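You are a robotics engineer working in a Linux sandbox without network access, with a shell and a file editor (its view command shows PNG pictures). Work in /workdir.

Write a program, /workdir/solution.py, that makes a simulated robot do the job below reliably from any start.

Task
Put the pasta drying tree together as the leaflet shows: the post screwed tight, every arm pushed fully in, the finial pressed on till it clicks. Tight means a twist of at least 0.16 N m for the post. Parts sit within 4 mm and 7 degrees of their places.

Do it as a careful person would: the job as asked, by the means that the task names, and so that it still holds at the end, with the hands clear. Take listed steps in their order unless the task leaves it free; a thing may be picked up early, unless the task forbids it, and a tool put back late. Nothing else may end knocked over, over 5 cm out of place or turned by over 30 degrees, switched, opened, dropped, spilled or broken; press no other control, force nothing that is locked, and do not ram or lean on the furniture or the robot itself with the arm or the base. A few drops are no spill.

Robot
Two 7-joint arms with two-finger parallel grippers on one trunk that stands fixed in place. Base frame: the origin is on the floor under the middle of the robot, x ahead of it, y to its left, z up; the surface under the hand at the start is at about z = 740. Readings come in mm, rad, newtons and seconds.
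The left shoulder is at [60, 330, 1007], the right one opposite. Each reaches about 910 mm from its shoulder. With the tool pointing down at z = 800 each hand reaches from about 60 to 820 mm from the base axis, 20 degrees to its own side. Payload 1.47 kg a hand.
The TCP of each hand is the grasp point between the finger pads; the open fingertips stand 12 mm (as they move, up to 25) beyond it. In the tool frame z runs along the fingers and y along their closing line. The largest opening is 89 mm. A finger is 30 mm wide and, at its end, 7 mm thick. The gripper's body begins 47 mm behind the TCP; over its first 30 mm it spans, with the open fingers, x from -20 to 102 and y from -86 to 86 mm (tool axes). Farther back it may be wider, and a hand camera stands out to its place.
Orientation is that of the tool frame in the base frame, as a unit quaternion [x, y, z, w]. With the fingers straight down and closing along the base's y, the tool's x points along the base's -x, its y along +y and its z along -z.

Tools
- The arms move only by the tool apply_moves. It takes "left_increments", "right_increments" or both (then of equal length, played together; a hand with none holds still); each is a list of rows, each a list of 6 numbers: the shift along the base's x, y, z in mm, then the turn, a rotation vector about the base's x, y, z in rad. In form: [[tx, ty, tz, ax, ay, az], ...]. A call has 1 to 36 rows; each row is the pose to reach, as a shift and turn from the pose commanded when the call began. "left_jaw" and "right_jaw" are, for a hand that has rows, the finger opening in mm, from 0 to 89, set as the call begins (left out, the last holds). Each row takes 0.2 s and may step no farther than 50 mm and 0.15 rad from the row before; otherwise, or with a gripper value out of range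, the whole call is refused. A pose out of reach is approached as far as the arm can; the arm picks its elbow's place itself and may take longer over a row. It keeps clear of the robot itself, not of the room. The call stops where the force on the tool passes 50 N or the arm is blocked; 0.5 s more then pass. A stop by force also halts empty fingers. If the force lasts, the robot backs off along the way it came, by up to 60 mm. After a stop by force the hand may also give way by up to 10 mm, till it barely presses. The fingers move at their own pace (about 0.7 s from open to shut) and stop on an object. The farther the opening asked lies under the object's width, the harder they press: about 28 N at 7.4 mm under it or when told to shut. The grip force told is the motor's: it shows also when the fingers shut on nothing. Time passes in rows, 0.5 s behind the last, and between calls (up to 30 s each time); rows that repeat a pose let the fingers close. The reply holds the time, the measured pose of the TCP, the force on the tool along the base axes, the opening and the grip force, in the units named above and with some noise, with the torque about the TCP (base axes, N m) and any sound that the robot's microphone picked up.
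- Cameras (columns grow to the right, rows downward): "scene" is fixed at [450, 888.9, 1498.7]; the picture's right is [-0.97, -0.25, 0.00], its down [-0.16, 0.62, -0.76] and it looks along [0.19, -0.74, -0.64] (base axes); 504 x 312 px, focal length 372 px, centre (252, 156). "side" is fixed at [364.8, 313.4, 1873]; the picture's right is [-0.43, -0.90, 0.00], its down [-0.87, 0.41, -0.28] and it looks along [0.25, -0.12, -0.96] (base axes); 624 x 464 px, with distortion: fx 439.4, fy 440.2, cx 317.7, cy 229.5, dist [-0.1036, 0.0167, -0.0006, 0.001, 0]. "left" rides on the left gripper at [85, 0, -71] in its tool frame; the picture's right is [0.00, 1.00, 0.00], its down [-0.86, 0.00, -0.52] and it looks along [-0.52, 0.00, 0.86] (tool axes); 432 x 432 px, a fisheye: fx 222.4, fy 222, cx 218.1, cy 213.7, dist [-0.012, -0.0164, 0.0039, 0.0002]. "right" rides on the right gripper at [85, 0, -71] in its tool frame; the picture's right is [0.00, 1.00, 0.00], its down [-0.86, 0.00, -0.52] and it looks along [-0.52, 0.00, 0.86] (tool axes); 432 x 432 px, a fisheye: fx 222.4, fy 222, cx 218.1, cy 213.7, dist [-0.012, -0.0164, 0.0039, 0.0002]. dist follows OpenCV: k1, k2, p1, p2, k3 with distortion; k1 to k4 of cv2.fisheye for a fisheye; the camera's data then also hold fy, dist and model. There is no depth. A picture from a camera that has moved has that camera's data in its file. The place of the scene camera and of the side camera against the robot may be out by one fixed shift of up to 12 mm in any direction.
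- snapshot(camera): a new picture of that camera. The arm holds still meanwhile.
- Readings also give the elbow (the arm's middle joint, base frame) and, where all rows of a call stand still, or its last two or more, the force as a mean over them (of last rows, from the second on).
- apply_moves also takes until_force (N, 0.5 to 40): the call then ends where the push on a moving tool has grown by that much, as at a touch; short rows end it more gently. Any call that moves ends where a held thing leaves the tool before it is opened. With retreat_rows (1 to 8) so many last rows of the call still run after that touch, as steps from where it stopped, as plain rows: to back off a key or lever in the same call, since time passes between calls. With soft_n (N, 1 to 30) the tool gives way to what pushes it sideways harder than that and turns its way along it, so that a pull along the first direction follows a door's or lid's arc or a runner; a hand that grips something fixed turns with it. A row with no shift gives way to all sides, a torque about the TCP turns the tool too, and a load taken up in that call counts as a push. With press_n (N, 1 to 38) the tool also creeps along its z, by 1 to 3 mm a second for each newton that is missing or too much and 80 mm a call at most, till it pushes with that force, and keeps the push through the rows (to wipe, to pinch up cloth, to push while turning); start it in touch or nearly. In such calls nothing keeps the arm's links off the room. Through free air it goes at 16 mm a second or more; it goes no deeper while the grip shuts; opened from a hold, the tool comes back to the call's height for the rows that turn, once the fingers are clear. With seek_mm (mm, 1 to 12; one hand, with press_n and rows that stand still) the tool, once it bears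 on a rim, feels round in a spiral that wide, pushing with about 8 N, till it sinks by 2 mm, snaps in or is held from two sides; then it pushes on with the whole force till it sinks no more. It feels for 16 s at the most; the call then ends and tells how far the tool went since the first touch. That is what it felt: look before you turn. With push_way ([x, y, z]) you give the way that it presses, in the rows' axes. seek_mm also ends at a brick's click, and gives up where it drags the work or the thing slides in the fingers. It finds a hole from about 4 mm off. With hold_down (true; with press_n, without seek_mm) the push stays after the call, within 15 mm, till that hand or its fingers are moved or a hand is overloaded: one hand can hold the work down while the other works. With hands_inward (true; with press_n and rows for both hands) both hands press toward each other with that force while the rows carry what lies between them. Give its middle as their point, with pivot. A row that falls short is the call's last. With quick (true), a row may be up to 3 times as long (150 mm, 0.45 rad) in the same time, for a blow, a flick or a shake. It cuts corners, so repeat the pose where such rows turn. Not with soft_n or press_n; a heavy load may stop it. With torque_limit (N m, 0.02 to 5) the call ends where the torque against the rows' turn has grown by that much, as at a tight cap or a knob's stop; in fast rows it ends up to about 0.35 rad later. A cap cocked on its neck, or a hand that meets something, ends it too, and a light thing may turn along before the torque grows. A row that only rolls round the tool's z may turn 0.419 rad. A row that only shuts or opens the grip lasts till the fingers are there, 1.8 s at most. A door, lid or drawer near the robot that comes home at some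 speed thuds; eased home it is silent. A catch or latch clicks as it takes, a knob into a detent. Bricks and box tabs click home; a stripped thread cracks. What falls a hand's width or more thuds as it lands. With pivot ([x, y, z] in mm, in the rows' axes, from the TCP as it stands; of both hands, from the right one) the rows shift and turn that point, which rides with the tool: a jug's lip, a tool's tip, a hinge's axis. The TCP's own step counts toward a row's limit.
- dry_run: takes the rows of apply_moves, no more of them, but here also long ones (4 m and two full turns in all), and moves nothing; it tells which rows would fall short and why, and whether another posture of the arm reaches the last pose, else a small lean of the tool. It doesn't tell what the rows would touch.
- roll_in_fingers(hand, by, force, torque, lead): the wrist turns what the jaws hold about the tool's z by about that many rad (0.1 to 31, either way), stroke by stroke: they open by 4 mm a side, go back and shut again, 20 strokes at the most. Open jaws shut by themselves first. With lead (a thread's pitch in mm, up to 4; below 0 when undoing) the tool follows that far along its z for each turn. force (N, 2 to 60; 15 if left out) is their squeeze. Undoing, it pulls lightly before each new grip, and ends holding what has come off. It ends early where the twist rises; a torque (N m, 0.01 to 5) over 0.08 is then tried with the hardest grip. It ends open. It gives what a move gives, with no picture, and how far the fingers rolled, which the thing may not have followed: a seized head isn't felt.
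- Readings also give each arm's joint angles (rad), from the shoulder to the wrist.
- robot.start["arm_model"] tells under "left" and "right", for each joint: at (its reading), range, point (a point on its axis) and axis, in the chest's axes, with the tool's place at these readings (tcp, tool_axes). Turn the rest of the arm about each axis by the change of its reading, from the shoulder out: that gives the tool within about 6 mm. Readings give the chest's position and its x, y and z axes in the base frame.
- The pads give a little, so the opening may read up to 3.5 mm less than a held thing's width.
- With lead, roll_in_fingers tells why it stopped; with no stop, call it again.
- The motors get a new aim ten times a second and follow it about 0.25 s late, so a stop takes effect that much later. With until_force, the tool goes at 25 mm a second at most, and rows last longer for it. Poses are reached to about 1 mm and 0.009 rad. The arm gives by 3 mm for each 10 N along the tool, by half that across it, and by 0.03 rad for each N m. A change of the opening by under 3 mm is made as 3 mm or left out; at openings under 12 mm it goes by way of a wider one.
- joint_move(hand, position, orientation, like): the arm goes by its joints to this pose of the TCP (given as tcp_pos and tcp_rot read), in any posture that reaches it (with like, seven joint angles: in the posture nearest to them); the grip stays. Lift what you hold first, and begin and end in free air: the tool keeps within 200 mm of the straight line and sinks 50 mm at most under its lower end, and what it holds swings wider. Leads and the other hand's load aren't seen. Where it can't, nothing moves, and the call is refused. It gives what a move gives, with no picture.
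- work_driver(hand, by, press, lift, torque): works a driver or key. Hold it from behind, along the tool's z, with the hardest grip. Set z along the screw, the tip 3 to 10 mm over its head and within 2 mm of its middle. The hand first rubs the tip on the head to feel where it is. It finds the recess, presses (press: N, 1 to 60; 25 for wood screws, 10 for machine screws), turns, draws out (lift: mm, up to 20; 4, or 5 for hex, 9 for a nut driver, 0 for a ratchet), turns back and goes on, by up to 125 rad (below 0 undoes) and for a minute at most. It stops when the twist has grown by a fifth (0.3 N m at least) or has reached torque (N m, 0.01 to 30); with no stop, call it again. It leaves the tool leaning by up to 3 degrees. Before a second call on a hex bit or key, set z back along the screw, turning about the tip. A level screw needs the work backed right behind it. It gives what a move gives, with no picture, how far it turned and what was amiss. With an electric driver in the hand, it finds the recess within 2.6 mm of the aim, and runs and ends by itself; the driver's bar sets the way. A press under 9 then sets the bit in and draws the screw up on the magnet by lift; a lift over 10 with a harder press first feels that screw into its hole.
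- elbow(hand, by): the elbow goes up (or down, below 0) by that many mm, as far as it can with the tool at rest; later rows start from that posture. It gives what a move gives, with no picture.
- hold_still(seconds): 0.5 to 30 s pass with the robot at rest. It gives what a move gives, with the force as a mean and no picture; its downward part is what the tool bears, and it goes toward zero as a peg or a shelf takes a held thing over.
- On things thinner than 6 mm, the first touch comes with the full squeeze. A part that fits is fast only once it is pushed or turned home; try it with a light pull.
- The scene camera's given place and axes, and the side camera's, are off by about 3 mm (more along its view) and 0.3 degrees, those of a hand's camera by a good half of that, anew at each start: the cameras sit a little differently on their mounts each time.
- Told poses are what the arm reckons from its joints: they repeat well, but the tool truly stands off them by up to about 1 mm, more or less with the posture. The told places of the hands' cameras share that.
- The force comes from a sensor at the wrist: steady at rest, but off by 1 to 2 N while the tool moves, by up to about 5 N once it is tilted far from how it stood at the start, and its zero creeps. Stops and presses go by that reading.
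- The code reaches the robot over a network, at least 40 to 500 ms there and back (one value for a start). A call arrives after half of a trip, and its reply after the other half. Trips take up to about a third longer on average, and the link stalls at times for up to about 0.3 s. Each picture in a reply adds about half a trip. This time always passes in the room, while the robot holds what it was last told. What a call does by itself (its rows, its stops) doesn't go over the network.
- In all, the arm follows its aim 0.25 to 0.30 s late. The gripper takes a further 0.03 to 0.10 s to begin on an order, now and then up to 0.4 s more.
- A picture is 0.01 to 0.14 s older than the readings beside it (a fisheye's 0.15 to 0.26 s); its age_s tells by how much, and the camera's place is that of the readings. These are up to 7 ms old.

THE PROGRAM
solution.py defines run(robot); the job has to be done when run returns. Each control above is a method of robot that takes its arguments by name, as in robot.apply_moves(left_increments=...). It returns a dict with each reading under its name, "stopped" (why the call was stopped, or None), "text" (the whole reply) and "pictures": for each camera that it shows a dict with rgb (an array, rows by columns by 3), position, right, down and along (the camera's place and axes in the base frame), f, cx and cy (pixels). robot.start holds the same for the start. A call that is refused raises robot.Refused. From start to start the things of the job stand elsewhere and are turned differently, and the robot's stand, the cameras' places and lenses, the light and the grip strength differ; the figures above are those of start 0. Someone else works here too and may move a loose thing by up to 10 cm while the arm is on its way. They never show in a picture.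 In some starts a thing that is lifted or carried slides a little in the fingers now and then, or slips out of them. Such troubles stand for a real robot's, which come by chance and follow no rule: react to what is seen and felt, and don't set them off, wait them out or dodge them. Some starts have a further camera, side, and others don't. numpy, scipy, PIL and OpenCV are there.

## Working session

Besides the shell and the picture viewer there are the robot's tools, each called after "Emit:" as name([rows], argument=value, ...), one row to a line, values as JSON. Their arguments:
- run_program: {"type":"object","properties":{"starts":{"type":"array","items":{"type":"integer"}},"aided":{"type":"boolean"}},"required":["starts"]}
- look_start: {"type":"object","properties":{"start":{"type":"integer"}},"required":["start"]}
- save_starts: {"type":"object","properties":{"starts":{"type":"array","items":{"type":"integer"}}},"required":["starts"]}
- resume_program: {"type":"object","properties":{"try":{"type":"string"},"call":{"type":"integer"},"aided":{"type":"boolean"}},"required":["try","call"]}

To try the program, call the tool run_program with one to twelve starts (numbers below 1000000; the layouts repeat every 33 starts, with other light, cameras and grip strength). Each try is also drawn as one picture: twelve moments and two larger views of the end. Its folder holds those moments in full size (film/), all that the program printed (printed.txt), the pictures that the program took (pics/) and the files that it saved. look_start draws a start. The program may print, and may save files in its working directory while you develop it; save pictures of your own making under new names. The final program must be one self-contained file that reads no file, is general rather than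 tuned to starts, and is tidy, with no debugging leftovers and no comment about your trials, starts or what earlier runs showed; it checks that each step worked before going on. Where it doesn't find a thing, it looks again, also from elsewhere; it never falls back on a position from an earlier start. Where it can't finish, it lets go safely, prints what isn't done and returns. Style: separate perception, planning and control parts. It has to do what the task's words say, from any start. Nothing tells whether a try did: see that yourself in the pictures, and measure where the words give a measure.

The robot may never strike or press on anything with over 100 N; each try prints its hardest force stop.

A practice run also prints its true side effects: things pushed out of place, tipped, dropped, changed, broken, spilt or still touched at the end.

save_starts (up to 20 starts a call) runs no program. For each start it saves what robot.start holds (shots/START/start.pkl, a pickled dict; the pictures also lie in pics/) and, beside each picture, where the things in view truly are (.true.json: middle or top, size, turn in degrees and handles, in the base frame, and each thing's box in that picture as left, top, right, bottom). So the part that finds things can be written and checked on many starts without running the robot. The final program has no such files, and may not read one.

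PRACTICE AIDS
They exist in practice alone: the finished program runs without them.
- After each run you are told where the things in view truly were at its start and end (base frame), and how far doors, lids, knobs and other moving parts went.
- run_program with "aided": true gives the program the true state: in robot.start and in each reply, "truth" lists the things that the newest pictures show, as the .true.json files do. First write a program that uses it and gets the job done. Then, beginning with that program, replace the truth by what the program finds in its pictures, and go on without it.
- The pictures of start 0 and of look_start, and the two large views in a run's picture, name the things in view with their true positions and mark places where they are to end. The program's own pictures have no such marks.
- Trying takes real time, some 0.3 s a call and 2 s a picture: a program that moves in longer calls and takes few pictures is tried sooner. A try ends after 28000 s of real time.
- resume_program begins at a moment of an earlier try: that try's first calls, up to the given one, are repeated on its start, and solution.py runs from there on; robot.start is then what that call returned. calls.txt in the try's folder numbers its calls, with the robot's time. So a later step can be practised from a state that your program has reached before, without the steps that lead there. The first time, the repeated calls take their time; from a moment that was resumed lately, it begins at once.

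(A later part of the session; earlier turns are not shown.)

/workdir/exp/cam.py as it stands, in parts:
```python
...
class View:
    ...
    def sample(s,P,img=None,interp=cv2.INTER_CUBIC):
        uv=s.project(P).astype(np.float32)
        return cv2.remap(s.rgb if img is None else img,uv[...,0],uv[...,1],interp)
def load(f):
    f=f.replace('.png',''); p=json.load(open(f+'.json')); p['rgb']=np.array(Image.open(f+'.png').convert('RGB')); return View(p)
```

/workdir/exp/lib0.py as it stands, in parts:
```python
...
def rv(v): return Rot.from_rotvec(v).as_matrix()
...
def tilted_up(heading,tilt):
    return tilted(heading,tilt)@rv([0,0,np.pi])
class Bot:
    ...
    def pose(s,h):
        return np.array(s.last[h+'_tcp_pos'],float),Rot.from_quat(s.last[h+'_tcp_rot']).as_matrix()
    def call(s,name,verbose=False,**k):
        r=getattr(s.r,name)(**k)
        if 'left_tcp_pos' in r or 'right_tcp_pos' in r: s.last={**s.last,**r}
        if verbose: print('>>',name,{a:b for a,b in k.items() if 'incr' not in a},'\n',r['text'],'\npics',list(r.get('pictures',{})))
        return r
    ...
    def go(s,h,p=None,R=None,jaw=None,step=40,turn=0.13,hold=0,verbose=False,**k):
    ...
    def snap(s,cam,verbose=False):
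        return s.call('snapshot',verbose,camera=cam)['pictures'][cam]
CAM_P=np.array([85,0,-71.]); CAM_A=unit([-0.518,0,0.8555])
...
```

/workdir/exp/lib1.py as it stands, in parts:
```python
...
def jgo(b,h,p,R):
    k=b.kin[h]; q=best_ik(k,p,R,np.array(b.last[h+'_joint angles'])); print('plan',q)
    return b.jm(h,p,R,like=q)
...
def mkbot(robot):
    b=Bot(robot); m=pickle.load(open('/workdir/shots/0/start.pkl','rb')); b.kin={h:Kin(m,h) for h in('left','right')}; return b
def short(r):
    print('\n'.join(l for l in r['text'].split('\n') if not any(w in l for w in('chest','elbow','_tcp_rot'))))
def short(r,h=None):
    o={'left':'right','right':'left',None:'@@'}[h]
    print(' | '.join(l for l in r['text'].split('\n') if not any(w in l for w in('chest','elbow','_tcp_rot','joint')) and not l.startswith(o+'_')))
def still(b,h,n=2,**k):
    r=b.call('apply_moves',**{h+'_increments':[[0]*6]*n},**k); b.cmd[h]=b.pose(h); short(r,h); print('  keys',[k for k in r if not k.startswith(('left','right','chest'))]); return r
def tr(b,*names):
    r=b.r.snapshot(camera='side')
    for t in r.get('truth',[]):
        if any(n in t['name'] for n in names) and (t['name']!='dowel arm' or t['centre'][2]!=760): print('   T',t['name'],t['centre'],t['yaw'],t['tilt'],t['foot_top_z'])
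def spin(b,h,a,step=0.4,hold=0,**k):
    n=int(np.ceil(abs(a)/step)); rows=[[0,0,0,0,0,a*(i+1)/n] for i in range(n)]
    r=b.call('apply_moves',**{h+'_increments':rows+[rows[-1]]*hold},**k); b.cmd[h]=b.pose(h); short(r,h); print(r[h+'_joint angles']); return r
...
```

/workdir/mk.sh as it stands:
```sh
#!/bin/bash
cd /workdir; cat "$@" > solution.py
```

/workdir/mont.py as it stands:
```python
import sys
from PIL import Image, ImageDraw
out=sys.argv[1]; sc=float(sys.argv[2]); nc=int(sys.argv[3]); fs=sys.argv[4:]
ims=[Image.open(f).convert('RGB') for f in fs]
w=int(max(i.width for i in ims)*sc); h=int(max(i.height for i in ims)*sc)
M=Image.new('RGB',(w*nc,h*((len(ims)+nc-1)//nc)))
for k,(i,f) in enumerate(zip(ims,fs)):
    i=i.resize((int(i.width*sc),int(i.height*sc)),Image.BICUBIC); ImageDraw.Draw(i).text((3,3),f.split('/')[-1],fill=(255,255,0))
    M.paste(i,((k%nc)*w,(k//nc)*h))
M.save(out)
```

Emit:
resume_program(try="009_start9", call=46)

```text
start 9: the program ran to its end; ended at 158 s after 13 calls; force stops 0; side effects: none; picture: runs/010_start9/film.png
truly, at the start (base frame, mm): round tree base middle [477.0, 82.0, 759.0], turned 5.0 degrees; drilled head middle [624.0, 48.0, 826.0], turned -98.0 degrees; dowel arm middle [383.0, 376.0, 760.0], turned -121.0 degrees; dowel arm middle [345.0, -265.0, 760.0], turned -99.0 degrees; dowel arm middle [421.0, 353.0, 760.0], turned -121.0 degrees; dowel arm middle [389.0, -272.0, 760.0], turned -99.0 degrees; dowel arm middle [458.0, 330.0, 760.0], turned -121.0 degrees; dowel arm middle [432.0, -279.0, 760.0], turned -99.0 degrees; dowel arm middle [496.0, 307.0, 760.0], turned -121.0 degrees; dowel arm middle [476.0, -285.0, 760.0], turned -99.0 degrees; post middle [567.0, -106.0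, 761.0], turned -145.0 degrees; ball finial middle [431.0, -89.0, 758.0], turned -113.0 degrees; dowel rest middle [411.0, -275.0, 750.0], turned -99.0 degrees; dowel rest middle [439.0, 341.0, 750.0], turned -121.0 degrees; leaflet middle [773.0, 326.0, 873.0], turned -85.0 degrees
truly, at the end (base frame, mm): round tree base middle [477.0, 79.0, 759.0], turned -104.0 degrees; drilled head middle [624.0, 48.0, 826.0], turned -98.0 degrees; dowel arm middle [383.0, 376.0, 760.0], turned -121.0 degrees; dowel arm middle [345.0, -265.0, 760.0], turned -99.0 degrees; dowel arm middle [421.0, 353.0, 760.0], turned -121.0 degrees; dowel arm middle [389.0, -272.0, 760.0], turned -99.0 degrees; dowel arm middle [458.0, 330.0, 760.0], turned -121.0 degrees; dowel arm middle [432.0, -279.0, 760.0], turned -99.0 degrees; dowel arm middle [496.0, 307.0, 760.0], turned -121.0 degrees; dowel arm middle [476.0, -285.0, 760.0], turned -99.0 degrees; post middle [477.0, 79.0, 833.0], turned 119.0 degrees; ball finial middle [431.0, -89.0, 758.0], turned -113.0 degrees; dowel rest middle [439.0, 341.0, 750.0], turned -121.0 degrees; leaflet middle [773.0, 326.0, 873.0], turned -85.0 degrees; dowel rest middle [411.0, -275.0, 750.0], turned -99.0 degrees
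(array([476.9,  78.7, 876.5]), array([[ 0.23,  0.97,  0.01],
       [ 0.97, -0.23, -0.01],
       [-0.  ,  0.01, -1.  ]]))
DRY [348.44 232.21 916.  ] every row is in reach 1.4
DRY [380.58 193.91 866.  ] every row is in reach 0.5
DRY [422.36 144.11 916.  ] every row is in reach 0.4
DRY [422.36 144.11 786.  ] every row is in reach 0.3
DRY [442.27 275.96 916.  ] every row is in reach 0.4
DRY [450.95 226.72 866.  ] every row is in reach 0.4
DRY [462.24 162.71 916.  ] every row is in reach 0.4
DRY [462.24 162.71 786.  ] every row is in reach 0.4
{'stopped': None, 'text': 'every row is in reach', 'every row is in reach': '', 'pictures': {}}
plan [ 0.03 -0.16 -0.27  2.5   0.88  1.07 -2.18]
left jm [442.27 275.96 916.  ] err [ 0.33 -0.46 -0.8 ] [0.042, -0.161, -0.279, 2.498, 0.878, 1.065, -2.183] None 153.5
plan [-0.06 -0.03 -0.01  2.53  1.08  0.92 -2.29]
left jm [450.95 226.72 866.  ] err [-0.45  0.68 -0.4 ] [0.126, -0.035, -0.204, 2.527, 1.073, 0.918, -2.283] None 155.5
plan [ 0.17  0.   -0.06  2.5   1.2   0.81 -2.23]
left jm [462.24 162.71 866.  ] err [-0.04  0.09 -0.3 ] [0.222, 0.002, -0.103, 2.492, 1.194, 0.815, -2.222] None 156.6
plan [ 0.22  0.18 -0.09  2.47  1.37  0.78 -2.43]
left jm [462.24 162.71 806.  ] err [-0.14  0.09 -0.5 ] [0.218, 0.178, -0.089, 2.471, 1.363, 0.778, -2.433] None 157.7
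```

```bash
cd /workdir; cat runs/010*/printed.txt | cut -c1-700
```

```text
(array([476.9,  78.7, 876.5]), array([[ 0.23,  0.97,  0.01],
       [ 0.97, -0.23, -0.01],
       [-0.  ,  0.01, -1.  ]]))
DRY [348.44 232.21 916.  ] every row is in reach 1.4
DRY [380.58 193.91 866.  ] every row is in reach 0.5
DRY [422.36 144.11 916.  ] every row is in reach 0.4
DRY [422.36 144.11 786.  ] every row is in reach 0.3
DRY [442.27 275.96 916.  ] every row is in reach 0.4
DRY [450.95 226.72 866.  ] every row is in reach 0.4
DRY [462.24 162.71 916.  ] every row is in reach 0.4
DRY [462.24 162.71 786.  ] every row is in reach 0.4
{'stopped': None, 'text': 'every row is in reach', 'every row is in reach': '', 'pictures': {}}
plan [ 0.03 -0.16 -0.27  2.5   0.88  1.07 -2.18]
left jm [442.27 275.96 916.  ] err [ 0.33 -0.46 -0.8 ] [0.042, -0.161, -0.279, 2.498, 0.878, 1.065, -2.183] None 153.5
plan [-0.06 -0.03 -0.01  2.53  1.08  0.92 -2.29]
left jm [450.95 226.72 866.  ] err [-0.45  0.68 -0.4 ] [0.126, -0.035, -0.204, 2.527, 1.073, 0.918, -2.283] None 155.5
plan [ 0.17  0.   -0.06  2.5   1.2   0.81 -2.23]
left jm [462.24 162.71 866.  ] err [-0.04  0.09 -0.3 ] [0.222, 0.002, -0.103, 2.492, 1.194, 0.815, -2.222] None 156.6
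plan [ 0.22  0.18 -0.09  2.47  1.37  0.78 -2.43]
left jm [462.24 162.71 806.  ] err [-0.14  0.09 -0.5 ] [0.218, 0.178, -0.089, 2.471, 1.363, 0.778, -2.433] None 157.7
```

```bash
cd /workdir; cat > exp/e6.py <<'E'
def run(robot):
    b=mkbot(robot)
    h='right'; B=np.array([477,79,766.])
    u=np.array([np.cos(np.radians(100)),np.sin(np.radians(100)),0])
    short(b.go('left',B+u*85+[0,0,10],until_force=3),'left')
    still(b,'left',n=4,press_n=15,push_way=[0,0,-1],hold_down=True); b.snap('scene'); b.snap('left')
    b.go(h,jaw=25,hold=4)
    spin(b,h,-1.0,step=0.04,hold=2,torque_limit=0.25); tr(b,'post','base')
    short(b.call('hold_still',seconds=1))
    b.go(h,jaw=70,hold=3); b.go(h,b.cmd[h][0]+[0,0,110])
    b.go('left',b.cmd['left'][0]+[0,0,100]+u*60); b.go('left',[400,330,1000])
    H=np.array([624,48,900.]); R=tilted_up(np.radians(40),np.radians(0))
    jgo(b,h,H+[0,0,70],R); b.go(h,H+[0,0,-2],hold=2); b.go(h,jaw=20,hold=5); b.snap(h)
    b.go(h,H+[0,0,185],hold=1)
    b.go(h,B+[0,0,134+158+15],hold=2); b.snap(h); tr(b,'head','post')
    short(b.go(h,B+[0,0,134+158-30],until_force=4),h); tr(b,'head','post')
E
./mk.sh exp/lib0.py exp/kin.py exp/lib1.py exp/e6.py; tail -3 runs/010_start9/calls.txt
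```

```text
57 156.6 s joint_move
58 157.7 s joint_move
59 157.8 s snapshot
```

Emit:
resume_program(try="010_start9", call=58, aided=true)

```text
start 9: the program ran to its end; ended at 186 s after 22 calls; force stops 0; side effects: pt head is still touched; picture: runs/011_start9/film.png
truly, at the start (base frame, mm): round tree base middle [477.0, 82.0, 759.0], turned 5.0 degrees; drilled head middle [624.0, 48.0, 826.0], turned -98.0 degrees; dowel arm middle [383.0, 376.0, 760.0], turned -121.0 degrees; dowel arm middle [345.0, -265.0, 760.0], turned -99.0 degrees; dowel arm middle [421.0, 353.0, 760.0], turned -121.0 degrees; dowel arm middle [389.0, -272.0, 760.0], turned -99.0 degrees; dowel arm middle [458.0, 330.0, 760.0], turned -121.0 degrees; dowel arm middle [432.0, -279.0, 760.0], turned -99.0 degrees; dowel arm middle [496.0, 307.0, 760.0], turned -121.0 degrees; dowel arm middle [476.0, -285.0, 760.0], turned -99.0 degrees; post middle [567.0, -106.0, 761.0], turned -145.0 degrees; ball finial middle [431.0, -89.0, 758.0], turned -113.0 degrees; dowel rest middle [411.0, -275.0, 750.0], turned -99.0 degrees; dowel rest middle [439.0, 341.0, 750.0], turned -121.0 degrees; leaflet middle [773.0, 326.0, 873.0], turned -85.0 degrees
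truly, at the end (base frame, mm): round tree base middle [477.0, 79.0, 759.0], turned -104.0 degrees; drilled head middle [477.0, 80.0, 962.0], turned -98.0 degrees; dowel arm middle [383.0, 376.0, 760.0], turned -121.0 degrees; dowel arm middle [345.0, -265.0, 760.0], turned -99.0 degrees; dowel arm middle [421.0, 353.0, 760.0], turned -121.0 degrees; dowel arm middle [389.0, -272.0, 760.0], turned -99.0 degrees; dowel arm middle [458.0, 330.0, 760.0], turned -121.0 degrees; dowel arm middle [432.0, -279.0, 760.0], turned -99.0 degrees; dowel arm middle [496.0, 307.0, 760.0], turned -121.0 degrees; dowel arm middle [476.0, -285.0, 760.0], turned -99.0 degrees; post middle [477.0, 79.0, 833.0], turned 117.0 degrees; ball finial middle [431.0, -89.0, 758.0], turned -113.0 degrees; dowel rest middle [439.0, 341.0, 750.0], turned -121.0 degrees; leaflet middle [773.0, 326.0, 873.0], turned -85.0 degrees
 165.6 | left_tcp_pos: [463.1, 162.9, 794.1] | left_contact_force: [-3.8, 2.1, 14.7] | left_mean force: [-3.63, 2.05, 14.5] | left_still pressing with: 15 | left_ft_torque: [-0.11, 0.22, -0.16] | left_gripper_width: 20.5 | left_finger_force: 2.0 | right_tcp_pos: [476.7, 79.0, 876.8] | right_contact_force: [1.1, 0.6, -0.2] | right_mean force: [1.05, 0.61, -0.29] | right_ft_torque: [0.01, -0.01, -0.3] | right_gripper_width: 41.6 | right_finger_force: 27.7
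right go [476.7  79.  876.8] err [-0.2 -0.2  0.2] 0.0114 F [-0.1, 0.0, -0.3] T [0.0, 0.02, -0.01] w 69.7 0.1 stop None t 167.4
right go [476.7  79.  986.8] err [ 0.2  0.4 -0.5] 0.0089 F [-0.2, -0.2, -0.4] T [0.04, -0.02, -0.01] w 69.7 0.0 stop None t 169.4
left go [452.68 221.99 894.1 ] err [-0.48 -0.79 -5.7 ] 0.0063 F [0.6, -0.1, -0.2] T [-0.01, 0.05, -0.08] w 19.6 0.1 stop None t 171.5
left go [ 400  330 1000] err [-0.4  0.  -0.5] 0.0028 F [0.9, 0.4, -0.3] T [-0.07, 0.07, -0.11] w 19.6 0.1 stop None t 173.1
plan [ 0.59  0.86  0.01  0.76 -0.01  1.52 -0.11]
right jm [624.  48. 970.] err [ 1.1 -0.3  0. ] [0.59, 0.86, 0.0, 0.766, -0.002, 1.511, -0.106] None 174.8
right go [624.  48. 898.] err [-0.7  0.5 -0.5] 0.0044 F [0.1, -0.3, -0.4] T [0.05, 0.02, -0.01] w 69.7 0.0 stop None t 176.3
right go [624.  48. 898.] err [-0.7  0.4 -0.6] 0.0044 F [0.1, -0.4, -0.5] T [0.06, 0.0, 0.0] w 42.1 27.1 stop None t 178.5
right go [ 624.   48. 1085.] err [ -1.5  -0.3 -81.6] 0.002 F [-0.1, 0.0, -1.4] T [0.02, 0.0, 0.01] w 42.1 28.0 stop None t 179.9
right go [ 477.   79. 1073.] err [-0.9 -0.4  0.1] 0.0 F [-0.2, 0.1, -1.6] T [0.0, -0.05, 0.0] w 42.1 28.3 stop None t 183.0
   T drilled head [477.0, 79.0, 1002.0] -98.0 0 [916.0, 1088.0]
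   T post [477.0, 79.0, 833.0] 117.0 0 [766.0, 900.0]
right go [ 477.   79. 1028.] err [-0.6  0.   5.4] 0.0 F [0.3, -0.2, -0.5] T [0.08, -0.03, -0.01] w 42.1 27.8 stop stopped in row 2 (right hand): the force on the tool changed by as much as was asked; the commanded pose now lies on the row's line, as far along as the tool got t 185.9
clock: 185.9 | right_tcp_pos: [476.4, 79.0, 1033.4] | right_contact_force: [0.3, -0.2, -0.5] | right_ft_torque: [0.08, -0.03, -0.01] | right_gripper_width: 42.1 | right_finger_force: 27.8 | stopped in row 2 (right hand): the force on the tool changed by as much as was asked; the commanded pose now lies on the row's line, as far along as the tool got
   T drilled head [477.0, 80.0, 962.0] -98.0 0 [876.0, 1048.0]
   T post [477.0, 79.0, 833.0] 117.0 0 [766.0, 900.0]
```

```bash
cd /workdir; head -5 runs/011_start9/printed.txt | cut -c1-520; cat > exp/e8.py <<'E'
def run(robot):
    b=mkbot(robot)
    h='right'; B=np.array([477,79,766.])
    still(b,h,n=6,press_n=20); tr(b,'head','post')
    p=b.cmd[h][0]; b.go(h,[476.5,79,1033.5],hold=2)
    spin(b,h,1.0,step=0.1,hold=2); tr(b,'head','post','base')
    b.go(h,[476.5,79,1040],hold=3); tr(b,'head','post','base')
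    short(b.go(h,[476.5,79,1030],until_force=4),h)
    b.go(h,jaw=70,hold=3); b.go(h,[476.5,79,1100]); b.go(h,[480,-200,1100])
    b.go('left',jaw=89)
    tr(b,'head')
E
./mk.sh exp/lib0.py exp/kin.py exp/lib1.py exp/e8.py; tail -3 runs/011_start9/calls.txt
```

```text
left go [462.24 162.71 776.  ] err [ 0.46  0.29 18.4 ] 0.0019 F [0.7, 0.3, 0.0] T [-0.03, 0.06, -0.1] w 19.6 0.1 stop stopped in row 1 (left hand): the force on the tool changed by as much as was asked; the commanded pose now lies on the row's line, as far along as the tool got t 159.2
clock: 159.2 | left_tcp_pos: [462.7, 163.0, 794.4] | left_contact_force: [0.7, 0.3, 0.0] | left_ft_torque: [-0.03, 0.06, -0.1] | left_gripper_width: 19.6 | left_finger_force: 0.1 | stopped in row 1 (left hand): the force on the tool changed by as much as was asked; the commanded pose now lies on the row's line, as far along as the tool got
clock: 160.6 | left_tcp_pos: [463.1, 162.9, 794.1] | left_contact_force: [-3.7, 2.0, 14.4] | left_mean force: [-4.01, 1.98, 14.28] | left_still pressing with: 15 | left_ft_torque: [-0.12, 0.23, -0.15] | left_gripper_width: 20.5 | left_finger_force: 1.9
  keys ['stopped', 'text', 'clock', 'truth', 'pictures']
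right go [477.   79.1 876.4] err [-0.3  0.   0.4] 0.0 F [0.8, -0.1, -0.1] T [0.02, 0.0, 0.0] w 41.6 27.8 stop None t 162.9
78 183.2 s snapshot
79 185.9 s apply_moves
80 185.9 s snapshot
```

Emit:
resume_program(try="011_start9", call=79, aided=true)

```text
start 9: the program ran to its end; ended at 202 s after 13 calls; force stops 0; side effects: none; picture: runs/012_start9/film.png
truly, at the start (base frame, mm): round tree base middle [477.0, 82.0, 759.0], turned 5.0 degrees; drilled head middle [624.0, 48.0, 826.0], turned -98.0 degrees; dowel arm middle [383.0, 376.0, 760.0], turned -121.0 degrees; dowel arm middle [345.0, -265.0, 760.0], turned -99.0 degrees; dowel arm middle [421.0, 353.0, 760.0], turned -121.0 degrees; dowel arm middle [389.0, -272.0, 760.0], turned -99.0 degrees; dowel arm middle [458.0, 330.0, 760.0], turned -121.0 degrees; dowel arm middle [432.0, -279.0, 760.0], turned -99.0 degrees; dowel arm middle [496.0, 307.0, 760.0], turned -121.0 degrees; dowel arm middle [476.0, -285.0, 760.0], turned -99.0 degrees; post middle [567.0, -106.0, 761.0], turned -145.0 degrees; ball finial middle [431.0, -89.0, 758.0], turned -113.0 degrees; dowel rest middle [411.0, -275.0, 750.0], turned -99.0 degrees; dowel rest middle [439.0, 341.0, 750.0], turned -121.0 degrees; leaflet middle [773.0, 326.0, 873.0], turned -85.0 degrees
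truly, at the end (base frame, mm): round tree base middle [477.0, 79.0, 759.0], turned -104.0 degrees; drilled head middle [476.0, 79.0, 962.0], turned -47.0 degrees; dowel arm middle [383.0, 376.0, 760.0], turned -121.0 degrees; dowel arm middle [345.0, -265.0, 760.0], turned -99.0 degrees; dowel arm middle [421.0, 353.0, 760.0], turned -121.0 degrees; dowel arm middle [389.0, -272.0, 760.0], turned -99.0 degrees; dowel arm middle [458.0, 330.0, 760.0], turned -121.0 degrees; dowel arm middle [432.0, -279.0, 760.0], turned -99.0 degrees; dowel arm middle [496.0, 307.0, 760.0], turned -121.0 degrees; dowel arm middle [476.0, -285.0, 760.0], turned -99.0 degrees; post middle [477.0, 79.0, 833.0], turned 117.0 degrees; ball finial middle [431.0, -89.0, 758.0], turned -113.0 degrees; dowel rest middle [439.0, 341.0, 750.0], turned -121.0 degrees; dowel rest middle [411.0, -275.0, 750.0], turned -99.0 degrees; leaflet middle [773.0, 326.0, 873.0], turned -85.0 degrees
clock: 187.7 | right_tcp_pos: [476.8, 79.4, 1033.4] | right_contact_force: [-2.5, -3.4, 18.2] | right_mean force: [-2.02, -2.87, 13.92] | right_ft_torque: [-0.11, 0.07, 0.0] | right_gripper_width: 42.1 | right_finger_force: 28.1
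  keys ['stopped', 'text', 'clock', 'truth', 'pictures']
   T drilled head [477.0, 80.0, 962.0] -98.0 0 [876.0, 1048.0]
   T post [477.0, 79.0, 833.0] 117.0 0 [766.0, 900.0]
right go [ 476.5   79.  1033.5] err [ 0.3  0.5 -0.1] 0.002 F [-2.5, -3.2, 18.0] T [-0.1, 0.06, -0.01] w 42.1 27.7 stop None t 189.2
clock: 192.2 | right_tcp_pos: [477.2, 79.3, 1029.8] | right_contact_force: [-2.2, -1.8, 14.4] | right_mean force: [-2.22, -1.72, 14.42] | right_ft_torque: [-0.04, 0.21, -0.13] | right_gripper_width: 41.6 | right_finger_force: 28.1
[0.62, 0.375, 0.201, 1.384, -0.072, 1.379, -0.866]
   T round tree base [477.0, 79.0, 759.0] -104.0 0 [740.0, 778.0]
   T drilled head [477.0, 80.0, 962.0] -47.0 0 [876.0, 1048.0]
   T post [477.0, 79.0, 833.0] 117.0 0 [766.0, 900.0]
right go [ 476.5   79.  1040. ] err [ -0.6  -0.7 -10. ] 0.0074 F [1.7, 1.1, 2.0] T [0.1, -0.16, 0.0] w 41.6 27.5 stop None t 193.7
   T round tree base [477.0, 79.0, 759.0] -104.0 0 [740.0, 778.0]
   T drilled head [476.0, 79.0, 962.0] -47.0 0 [876.0, 1048.0]
   T post [477.0, 79.0, 833.0] 117.0 0 [766.0, 900.0]
right go [ 476.5   79.  1030. ] err [-0.1 -0.4  0. ] 0.0049 F [0.6, 0.5, 2.2] T [0.03, -0.09, 0.01] w 41.6 27.7 stop None t 194.7
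clock: 194.7 | right_tcp_pos: [476.4, 78.6, 1030.0] | right_contact_force: [0.6, 0.5, 2.2] | right_ft_torque: [0.03, -0.09, 0.01] | right_gripper_width: 41.6 | right_finger_force: 27.7
right go [ 476.4   78.6 1030. ] err [0. 0. 0.] 0.002 F [0.3, 0.1, -0.9] T [0.0, 0.05, 0.01] w 69.9 0.0 stop None t 197.1
right go [ 476.5   79.  1100. ] err [-0.8 -0.1 -1.8] 0.0072 F [0.0, -0.2, -0.4] T [0.05, 0.0, 0.0] w 69.9 0.2 stop None t 198.2
right go [ 480 -200 1100] err [-0.9 -0.1 -2.3] 0.0086 F [0.2, 0.2, -0.5] T [-0.03, 0.02, -0.01] w 69.9 0.0 stop None t 200.4
left go [400.  330.  999.7] err [ 0.  -0.2  0. ] 0.0 F [0.8, 0.0, -0.5] T [-0.05, 0.07, -0.09] w 88.8 0.1 stop None t 201.8
   T drilled head [476.0, 79.0, 962.0] -47.0 0 [876.0, 1048.0]
```

```bash
cd /workdir; cat runs/012*/printed.txt | cut -c1-400 | head -8; tail -3 runs/012*/calls.txt
```

```text
clock: 187.7 | right_tcp_pos: [476.8, 79.4, 1033.4] | right_contact_force: [-2.5, -3.4, 18.2] | right_mean force: [-2.02, -2.87, 13.92] | right_ft_torque: [-0.11, 0.07, 0.0] | right_gripper_width: 42.1 | right_finger_force: 28.1
  keys ['stopped', 'text', 'clock', 'truth', 'pictures']
   T drilled head [477.0, 80.0, 962.0] -98.0 0 [876.0, 1048.0]
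   T post [477.0, 79.0, 833.0] 117.0 0 [766.0, 900.0]
right go [ 476.5   79.  1033.5] err [ 0.3  0.5 -0.1] 0.002 F [-2.5, -3.2, 18.0] T [-0.1, 0.06, -0.01] w 42.1 27.7 stop None t 189.2
clock: 192.2 | right_tcp_pos: [477.2, 79.3, 1029.8] | right_contact_force: [-2.2, -1.8, 14.4] | right_mean force: [-2.22, -1.72, 14.42] | right_ft_torque: [-0.04, 0.21, -0.13] | right_gripper_width: 41.6 | right_finger_force: 28.1
[0.62, 0.375, 0.201, 1.384, -0.072, 1.379, -0.866]
   T round tree base [477.0, 79.0, 759.0] -104.0 0 [740.0, 778.0]
90 200.4 s apply_moves
91 201.8 s apply_moves
92 201.9 s snapshot
```

```bash
cd /workdir; cat > exp/e9.py <<'E'
def run(robot):
    b=mkbot(robot); h='left'
    B=np.array([476.5,79,876.]); a=np.radians(88); u=np.array([np.cos(a),np.sin(a),0]); Hh=B+u*21+[0,0,113]
    R=tilted_up(a+np.pi,np.radians(75))
    first=True
    for el in (35,20,10,0,-10):
        e=np.radians(el); cam=Hh+105*(u*np.cos(e)+np.array([0,0,np.sin(e)]))
        if first: jgo(b,h,cam-R@CAM_P+u*50,R); first=False
        b.go(h,cam-R@CAM_P,R,hold=2); b.snap(h)
    b.go(h,b.cmd[h][0]+u*70+[0,0,50])
    R=tilted_up(np.radians(-31),np.radians(10))
    jgo(b,h,[440,341,900],R)
    b.go(h,[420,353,795],hold=2); b.snap(h)
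    h='right'
    F=np.array([431,-89,758.]); R=tilted_up(np.radians(10),np.radians(0))
    jgo(b,h,F+[0,0,120],R); b.go(h,F+[0,0,50],hold=2); b.snap(h); b.go(h,F+[0,0,8],hold=2,jaw=60); b.snap(h)
    b.go(h,jaw=0,hold=5); b.snap(h); b.go(h,F+[0,0,100],hold=2); b.snap(h)
    R=tilted_up(np.radians(40),np.radians(85))
    jgo(b,h,[380,-30,1050],R); b.snap('scene')
    R=tilted_up(np.radians(-110),np.radians(70))
    jgo(b,'left',np.array([430,100,1085])-R@CAM_P,R); b.snap('left')
E
./mk.sh exp/lib0.py exp/kin.py exp/lib1.py exp/e9.py
```

```text
(no output)
```

Emit:
resume_program(try="012_start9", call=91)

```text
start 9: the program crashed; ended at 228 s after 25 calls; force stops 0; side effects: none; picture: runs/013_start9/film.png
truly, at the start (base frame, mm): round tree base middle [477.0, 82.0, 759.0], turned 5.0 degrees; drilled head middle [624.0, 48.0, 826.0], turned -98.0 degrees; dowel arm middle [383.0, 376.0, 760.0], turned -121.0 degrees; dowel arm middle [345.0, -265.0, 760.0], turned -99.0 degrees; dowel arm middle [421.0, 353.0, 760.0], turned -121.0 degrees; dowel arm middle [389.0, -272.0, 760.0], turned -99.0 degrees; dowel arm middle [458.0, 330.0, 760.0], turned -121.0 degrees; dowel arm middle [432.0, -279.0, 760.0], turned -99.0 degrees; dowel arm middle [496.0, 307.0, 760.0], turned -121.0 degrees; dowel arm middle [476.0, -285.0, 760.0], turned -99.0 degrees; post middle [567.0, -106.0, 761.0], turned -145.0 degrees; ball finial middle [431.0, -89.0, 758.0], turned -113.0 degrees; dowel rest middle [411.0, -275.0, 750.0], turned -99.0 degrees; dowel rest middle [439.0, 341.0, 750.0], turned -121.0 degrees; leaflet middle [773.0, 326.0, 873.0], turned -85.0 degrees
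truly, at the end (base frame, mm): round tree base middle [477.0, 79.0, 759.0], turned -104.0 degrees; drilled head middle [476.0, 79.0, 962.0], turned -47.0 degrees; dowel arm middle [383.0, 376.0, 760.0], turned -121.0 degrees; dowel arm middle [345.0, -265.0, 760.0], turned -99.0 degrees; dowel arm middle [421.0, 353.0, 760.0], turned -121.0 degrees; dowel arm middle [389.0, -272.0, 760.0], turned -99.0 degrees; dowel arm middle [458.0, 330.0, 760.0], turned -121.0 degrees; dowel arm middle [432.0, -279.0, 760.0], turned -99.0 degrees; dowel arm middle [496.0, 307.0, 760.0], turned -121.0 degrees; dowel arm middle [476.0, -285.0, 760.0], turned -99.0 degrees; post middle [477.0, 79.0, 833.0], turned 117.0 degrees; ball finial middle [394.0, -126.0, 758.0], turned -114.0 degrees; dowel rest middle [439.0, 341.0, 750.0], turned -121.0 degrees; dowel rest middle [411.0, -275.0, 750.0], turned -99.0 degrees; leaflet middle [773.0, 326.0, 873.0], turned -85.0 degrees
 [1.2, 0.0, -0.2] T [-0.04, 0.03, -0.19] w 88.8 0.0 stop None t 207.8
left go [479.22 156.78 906.75] err [ 0.88 -1.18 -0.55] 0.0047 F [0.8, 0.2, -0.1] T [-0.03, 0.01, -0.12] w 88.8 0.0 stop None t 209.1
left go [479.27 158.37 888.52] err [ 0.53 -0.57 -0.22] 0.0047 F [0.9, -0.2, -0.3] T [-0.05, 0.02, -0.14] w 88.8 0.0 stop None t 210.5
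left go [479.22 156.78 870.29] err [ 1.38 -0.48 -0.69] 0.0031 F [1.0, 0.1, 0.0] T [-0.01, 0.02, -0.14] w 88.8 0.1 stop None t 211.8
left go [481.66 226.73 920.29] err [ 0.84 -0.03  0.01] 0.0036 F [1.1, 0.1, -0.4] T [-0.08, 0.02, -0.17] w 88.8 0.0 stop None t 213.2
plan [-0.06 -0.3  -0.01  2.6   0.15  0.71 -0.72]
left jm [440 341 900] err [ 0.   0.3 -0.5] [-0.077, -0.302, 0.005, 2.599, 0.159, 0.709, -0.728] None 216.1
left go [420 353 795] err [0.2 0.3 0.7] 0.0 F [0.4, 0.1, -0.1] T [-0.02, 0.04, -0.02] w 88.8 0.0 stop None t 217.7
plan [ 0.61  0.03 -0.03  2.28  0.    0.83  0.4 ]
right jm [431. -89. 878.] err [-0.3 -0.5 -0.1] [0.384, 0.03, 0.192, 2.283, -0.007, 0.833, 0.405] None 220.7
right go [431. -89. 808.] err [0.  0.9 0.5] 0.0028 F [0.3, -0.2, -0.6] T [0.04, 0.06, 0.01] w 69.9 0.0 stop None t 222.2
right go [431. -89. 766.] err [0.3 0.6 0.3] 0.002 F [0.1, 0.1, -0.5] T [0.0, 0.03, 0.0] w 60.0 0.0 stop None t 223.7
right go [431. -89. 766.] err [0.3 0.6 0.3] 0.0028 F [0.1, 0.0, -0.5] T [0.01, 0.02, 0.0] w 0.0 20.8 stop None t 226.1
right go [431. -89. 858.] err [0.9 0.6 0.7] 0.0028 F [0.1, -0.1, -0.5] T [0.02, 0.02, -0.01] w 0.0 20.8 stop None t 227.8
plan [ 0.49 -0.12  0.34  2.98  0.14 -1.21  0.  ]
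Traceback (most recent call last):
  File "solution.py", line 130, in run
    jgo(b,h,[380,-30,1050],R); b.snap('scene')
    ~~~^^^^^^^^^^^^^^^^^^^^^^
  File "solution.py", line 88, in jgo
    return b.jm(h,p,R,like=q)
           ~~~~^^^^^^^^^^^^^^
  File "solution.py", line 44, in jm
    r=s.call('joint_move',verbose,hand=h,position=list(map(float,p)),orientation=list(map(float,Rot.from_matrix(R).as_quat())),**k)
  File "solution.py", line 21, in call
    r=getattr(s.r,name)(**k)
Refused: it found no way there; nothing moved
```

```bash
cd /workdir; r=$(ls -d runs/013*); python3 mont.py v/a.png 1.1 4 $(ls $r/pics/*.png | grep -v 000_)
```

```text
(no output)
```

View /workdir/v/a.png

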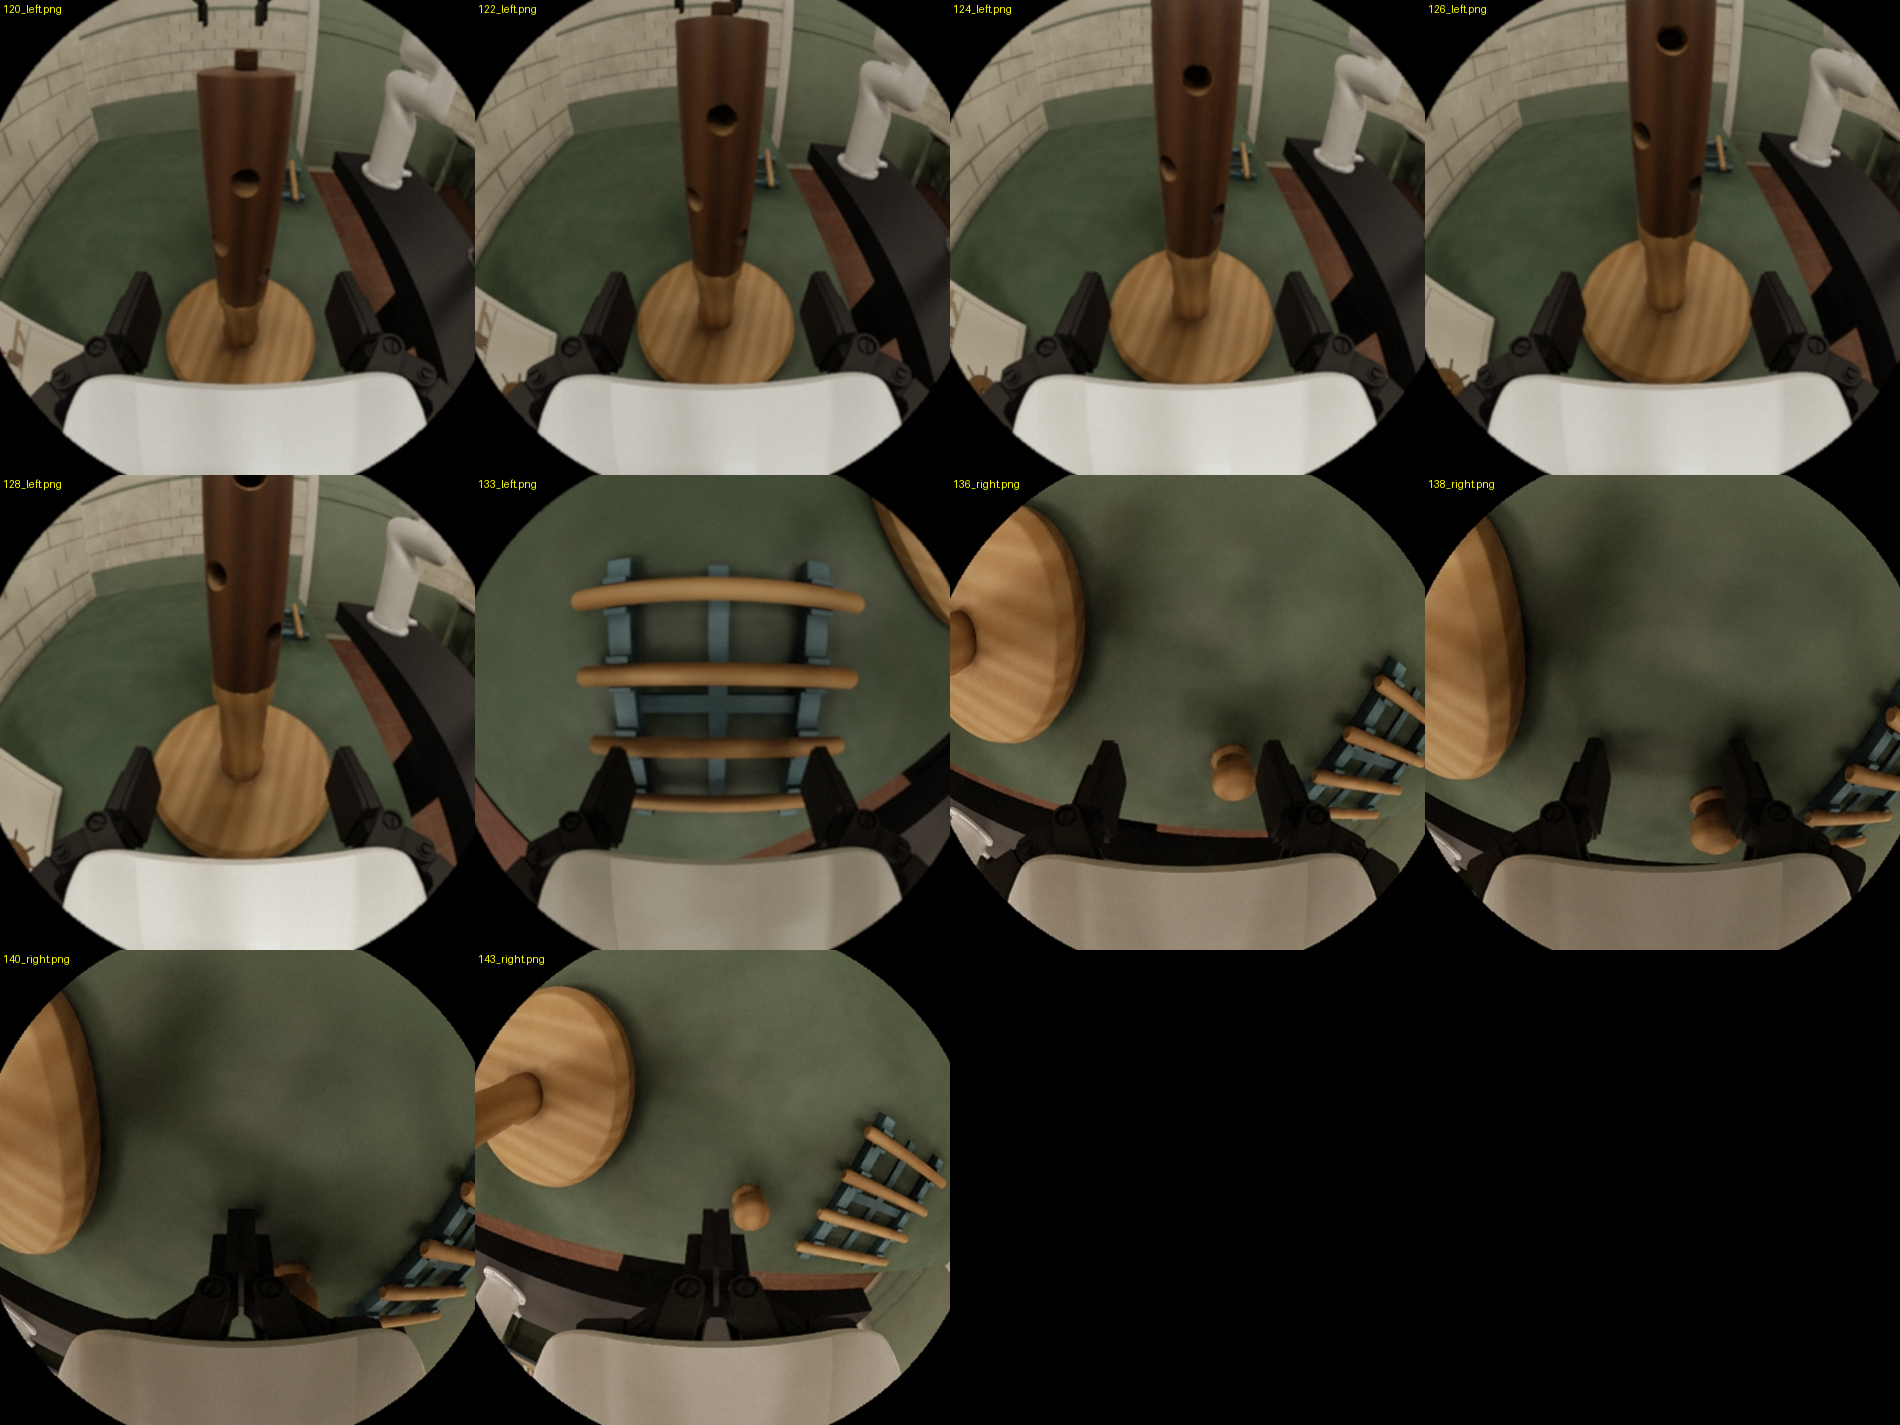

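```bash
cd /workdir; cat > t3.py <<'E'
import sys,glob; sys.path.insert(0,'exp')
from lib0 import *; from cam import *
fs=sorted(glob.glob('runs/013_start9/pics/12*_left.png'))
B=np.array([476.5,79,876.]); out=[]
for k,ang,z in ((5,88,113),(2,43,66),(0,133,35)):
  row=[]
  for f in fs:
    v=load(f); a=np.radians(ang); u=np.array([np.cos(a),np.sin(a),0]); t=np.array([-u[1],u[0],0]); H=B+u*21+[0,0,z]
    s=np.arange(-14,14,0.08)
    P=H+s[None,:,None]*t-s[:,None,None]*np.array([0,0,1.])
    im=np.clip((v.sample(P)/255.)**0.7*1.7,0,1)*255; im=im.astype(np.uint8)
    d=v.pos-H; cv2.putText(im,'el %.0f d %.0f'%(np.degrees(np.arcsin(d[2]/np.linalg.norm(d))),np.linalg.norm(d)),(3,14),0,0.5,(255,255,0))
    for r in (-10,-5,0,5,10): cv2.line(im,(0,int(175+r/.08)),(12,int(175+r/.08)),(0,255,255)); cv2.line(im,(int(175+r/.08),338),(int(175+r/.08),350),(0,255,255))
    row.append(im)
  out.append(np.hstack(row))
Image.fromarray(np.vstack(out[:2])).save('v/a.png')
E
python3 t3.py
```

```text
(no output)
```

View /workdir/v/a.png

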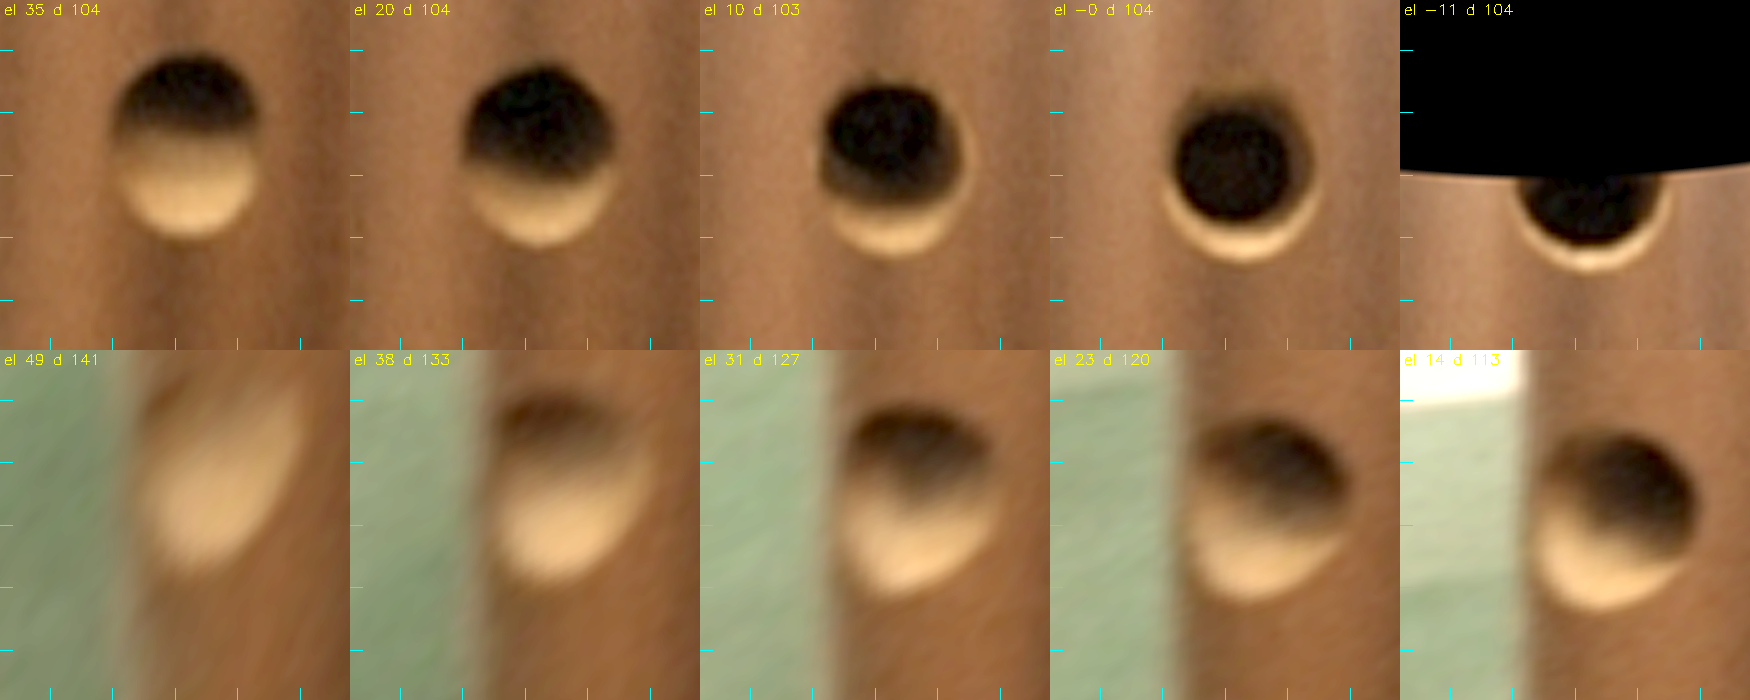

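```bash
cd /workdir; cat >> exp/lib1.py <<'E'
def hv(deg): a=np.radians(deg); return np.array([np.cos(a),np.sin(a),0])
E
cat > exp/e10.py <<'E'
def run(robot):
    b=mkbot(robot)
    B=np.array([476.5,79,876.])
    h='right'; R=tilted_up(np.radians(-30),0)
    jgo(b,h,B+[0,0,215],R); b.go(h,B+[0,0,168],hold=2); b.go(h,jaw=0,hold=5); b.snap(h)
    b.go(h,R=rv([0,0,np.radians(-43)])@R,hold=2); tr(b,'head','base')
    h='left'; D=np.array([496,307,760.]); d=hv(-121)
    R=tilted_up(np.radians(-121),np.radians(45)); G=D-d*30+[0,0,12]
    b.go(h,jaw=30)
    jgo(b,h,G+[0,0,90],R); b.snap(h); b.go(h,G,hold=2); b.snap(h); b.go(h,jaw=0,hold=5); b.snap(h)
    b.go(h,G+[0,0,150],hold=2); tr(b,'arm')
    off=R.T@(D+d*80-G)
    R=tilted_up(np.radians(-90),np.radians(45)); u=hv(90); Hh=B+u*21+[0,0,35]
    b.go(h,Hh+u*50-R@off,R,hold=2); b.snap(h); tr(b,'arm')
    b.go(h,Hh+u*8-R@off,R,hold=2); b.snap(h); b.snap('right'); b.snap('scene'); tr(b,'arm','head')
    short(b.go(h,Hh-u*35-R@off,until_force=4)); print('tip',b.pose(h)[0]+R@off-Hh); tr(b,'arm','head')
E
./mk.sh exp/lib0.py exp/kin.py exp/lib1.py exp/e10.py
```

```text
(no output)
```

Emit:
resume_program(try="012_start9", call=91, aided=true)

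```text
start 9: the program ran to its end; ended at 229 s after 25 calls; force stops 0; side effects: pt head is still touched; pt arm is still touched; picture: runs/014_start9/film.png
truly, at the start (base frame, mm): round tree base middle [477.0, 82.0, 759.0], turned 5.0 degrees; drilled head middle [624.0, 48.0, 826.0], turned -98.0 degrees; dowel arm middle [383.0, 376.0, 760.0], turned -121.0 degrees; dowel arm middle [345.0, -265.0, 760.0], turned -99.0 degrees; dowel arm middle [421.0, 353.0, 760.0], turned -121.0 degrees; dowel arm middle [389.0, -272.0, 760.0], turned -99.0 degrees; dowel arm middle [458.0, 330.0, 760.0], turned -121.0 degrees; dowel arm middle [432.0, -279.0, 760.0], turned -99.0 degrees; dowel arm middle [496.0, 307.0, 760.0], turned -121.0 degrees; dowel arm middle [476.0, -285.0, 760.0], turned -99.0 degrees; post middle [567.0, -106.0, 761.0], turned -145.0 degrees; ball finial middle [431.0, -89.0, 758.0], turned -113.0 degrees; dowel rest middle [411.0, -275.0, 750.0], turned -99.0 degrees; dowel rest middle [439.0, 341.0, 750.0], turned -121.0 degrees; leaflet middle [773.0, 326.0, 873.0], turned -85.0 degrees
truly, at the end (base frame, mm): round tree base middle [477.0, 79.0, 759.0], turned -104.0 degrees; drilled head middle [477.0, 79.0, 962.0], turned -89.0 degrees; dowel arm middle [383.0, 376.0, 760.0], turned -121.0 degrees; dowel arm middle [345.0, -265.0, 760.0], turned -99.0 degrees; dowel arm middle [421.0, 353.0, 760.0], turned -121.0 degrees; dowel arm middle [389.0, -272.0, 760.0], turned -99.0 degrees; dowel arm middle [458.0, 330.0, 760.0], turned -121.0 degrees; dowel arm middle [432.0, -279.0, 760.0], turned -99.0 degrees; dowel arm middle [477.0, 150.0, 911.0], turned -90.0 degrees; dowel arm middle [476.0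, -285.0, 760.0], turned -99.0 degrees; post middle [477.0, 79.0, 833.0], turned 117.0 degrees; ball finial middle [431.0, -89.0, 758.0], turned -113.0 degrees; dowel rest middle [439.0, 341.0, 750.0], turned -121.0 degrees; leaflet middle [773.0, 326.0, 873.0], turned -85.0 degrees
79.  1044. ] err [-0.2  0.  -0.3] 0.0032 F [0.0, 0.2, -0.6] T [-0.03, 0.01, 0.0] w 42.1 27.7 stop None t 209.6
right go [ 476.5   79.  1044. ] err [ 0.  -0.2 -0.3] 0.0062 F [0.5, 0.0, -0.4] T [0.03, 0.03, 0.0] w 42.1 27.7 stop None t 211.9
   T round tree base [477.0, 79.0, 759.0] -104.0 0 [740.0, 778.0]
   T drilled head [477.0, 79.0, 962.0] -89.0 0 [876.0, 1048.0]
left go [400.  329.8 999.7] err [0. 0. 0.] 0.0 F [0.6, 0.0, -0.4] T [-0.04, 0.05, -0.08] w 29.9 0.1 stop None t 213.5
plan [-0.45  0.51  0.22  1.76  0.43  1.48 -2.52]
left jm [511.45 332.72 862.  ] err [-0.45  0.38  0.6 ] [-0.459, 0.51, 0.222, 1.763, 0.426, 1.484, -2.517] None 216.2
left go [511.45 332.72 772.  ] err [ 0.25 -0.22 -0.8 ] 0.0019 F [0.5, 0.0, 0.0] T [0.0, 0.04, -0.04] w 29.9 0.1 stop None t 217.9
left go [511.45 332.72 772.  ] err [ 0.25 -0.22 -0.7 ] 0.0019 F [0.5, 0.1, 0.1] T [-0.01, 0.05, -0.05] w 11.5 27.8 stop None t 220.3
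left go [511.45 332.72 922.  ] err [ 0.35 -0.52 -0.2 ] 0.0018 F [0.5, -0.2, -0.4] T [-0.02, 0.05, -0.06] w 11.5 27.9 stop None t 222.2
   T dowel arm [496.0, 306.0, 910.0] -121.0 0 [904.0, 916.0]
left go [476.5 260.  923. ] err [ 0.2 -0.2 -0.3] 0.0037 F [0.8, 0.0, -0.5] T [-0.04, 0.07, -0.09] w 11.5 28.5 stop None t 224.4
   T dowel arm [476.0, 229.0, 911.0] -90.0 0 [905.0, 917.0]
left go [476.5 218.  923. ] err [-0.3 -0.1 -0.3] 0.0023 F [0.6, 0.4, -0.3] T [-0.07, 0.05, -0.07] w 11.5 27.9 stop None t 226.0
   T drilled head [476.0, 79.0, 962.0] -89.0 0 [876.0, 1048.0]
   T dowel arm [476.0, 188.0, 911.0] -90.0 0 [905.0, 917.0]
left go [476.5 175.  923. ] err [ 0.5  5.  -0.3] 0.0023 F [0.3, 0.7, -0.6] T [-0.06, 0.04, -0.06] w 11.5 28.2 stop stopped in row 2 (left hand): the force on the tool changed by as much as was asked; the commanded pose now lies on the row's line, as far along as the tool got t 229.0
clock: 229.0 | left_tcp_pos: [477.0, 180.0, 922.7] | left_contact_force: [0.3, 0.7, -0.6] | left_ft_torque: [-0.06, 0.04, -0.06] | left_gripper_width: 11.5 | left_finger_force: 28.2 | right_tcp_pos: [476.4, 78.8, 1043.7] | right_contact_force: [0.5, -0.5, -0.5] | right_ft_torque: [-0.02, 0.04, 0.0] | right_gripper_width: 42.1 | right_finger_force: 27.5 | stopped in row 2 (left hand): the force on the tool changed by as much as was asked; the commanded pose now lies on the row's line, as far along as the tool got
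tip [  0.5 -30.   -0.3]
   T drilled head [477.0, 79.0, 962.0] -89.0 0 [876.0, 1048.0]
   T dowel arm [477.0, 150.0, 911.0] -90.0 0 [905.0, 918.0]
```

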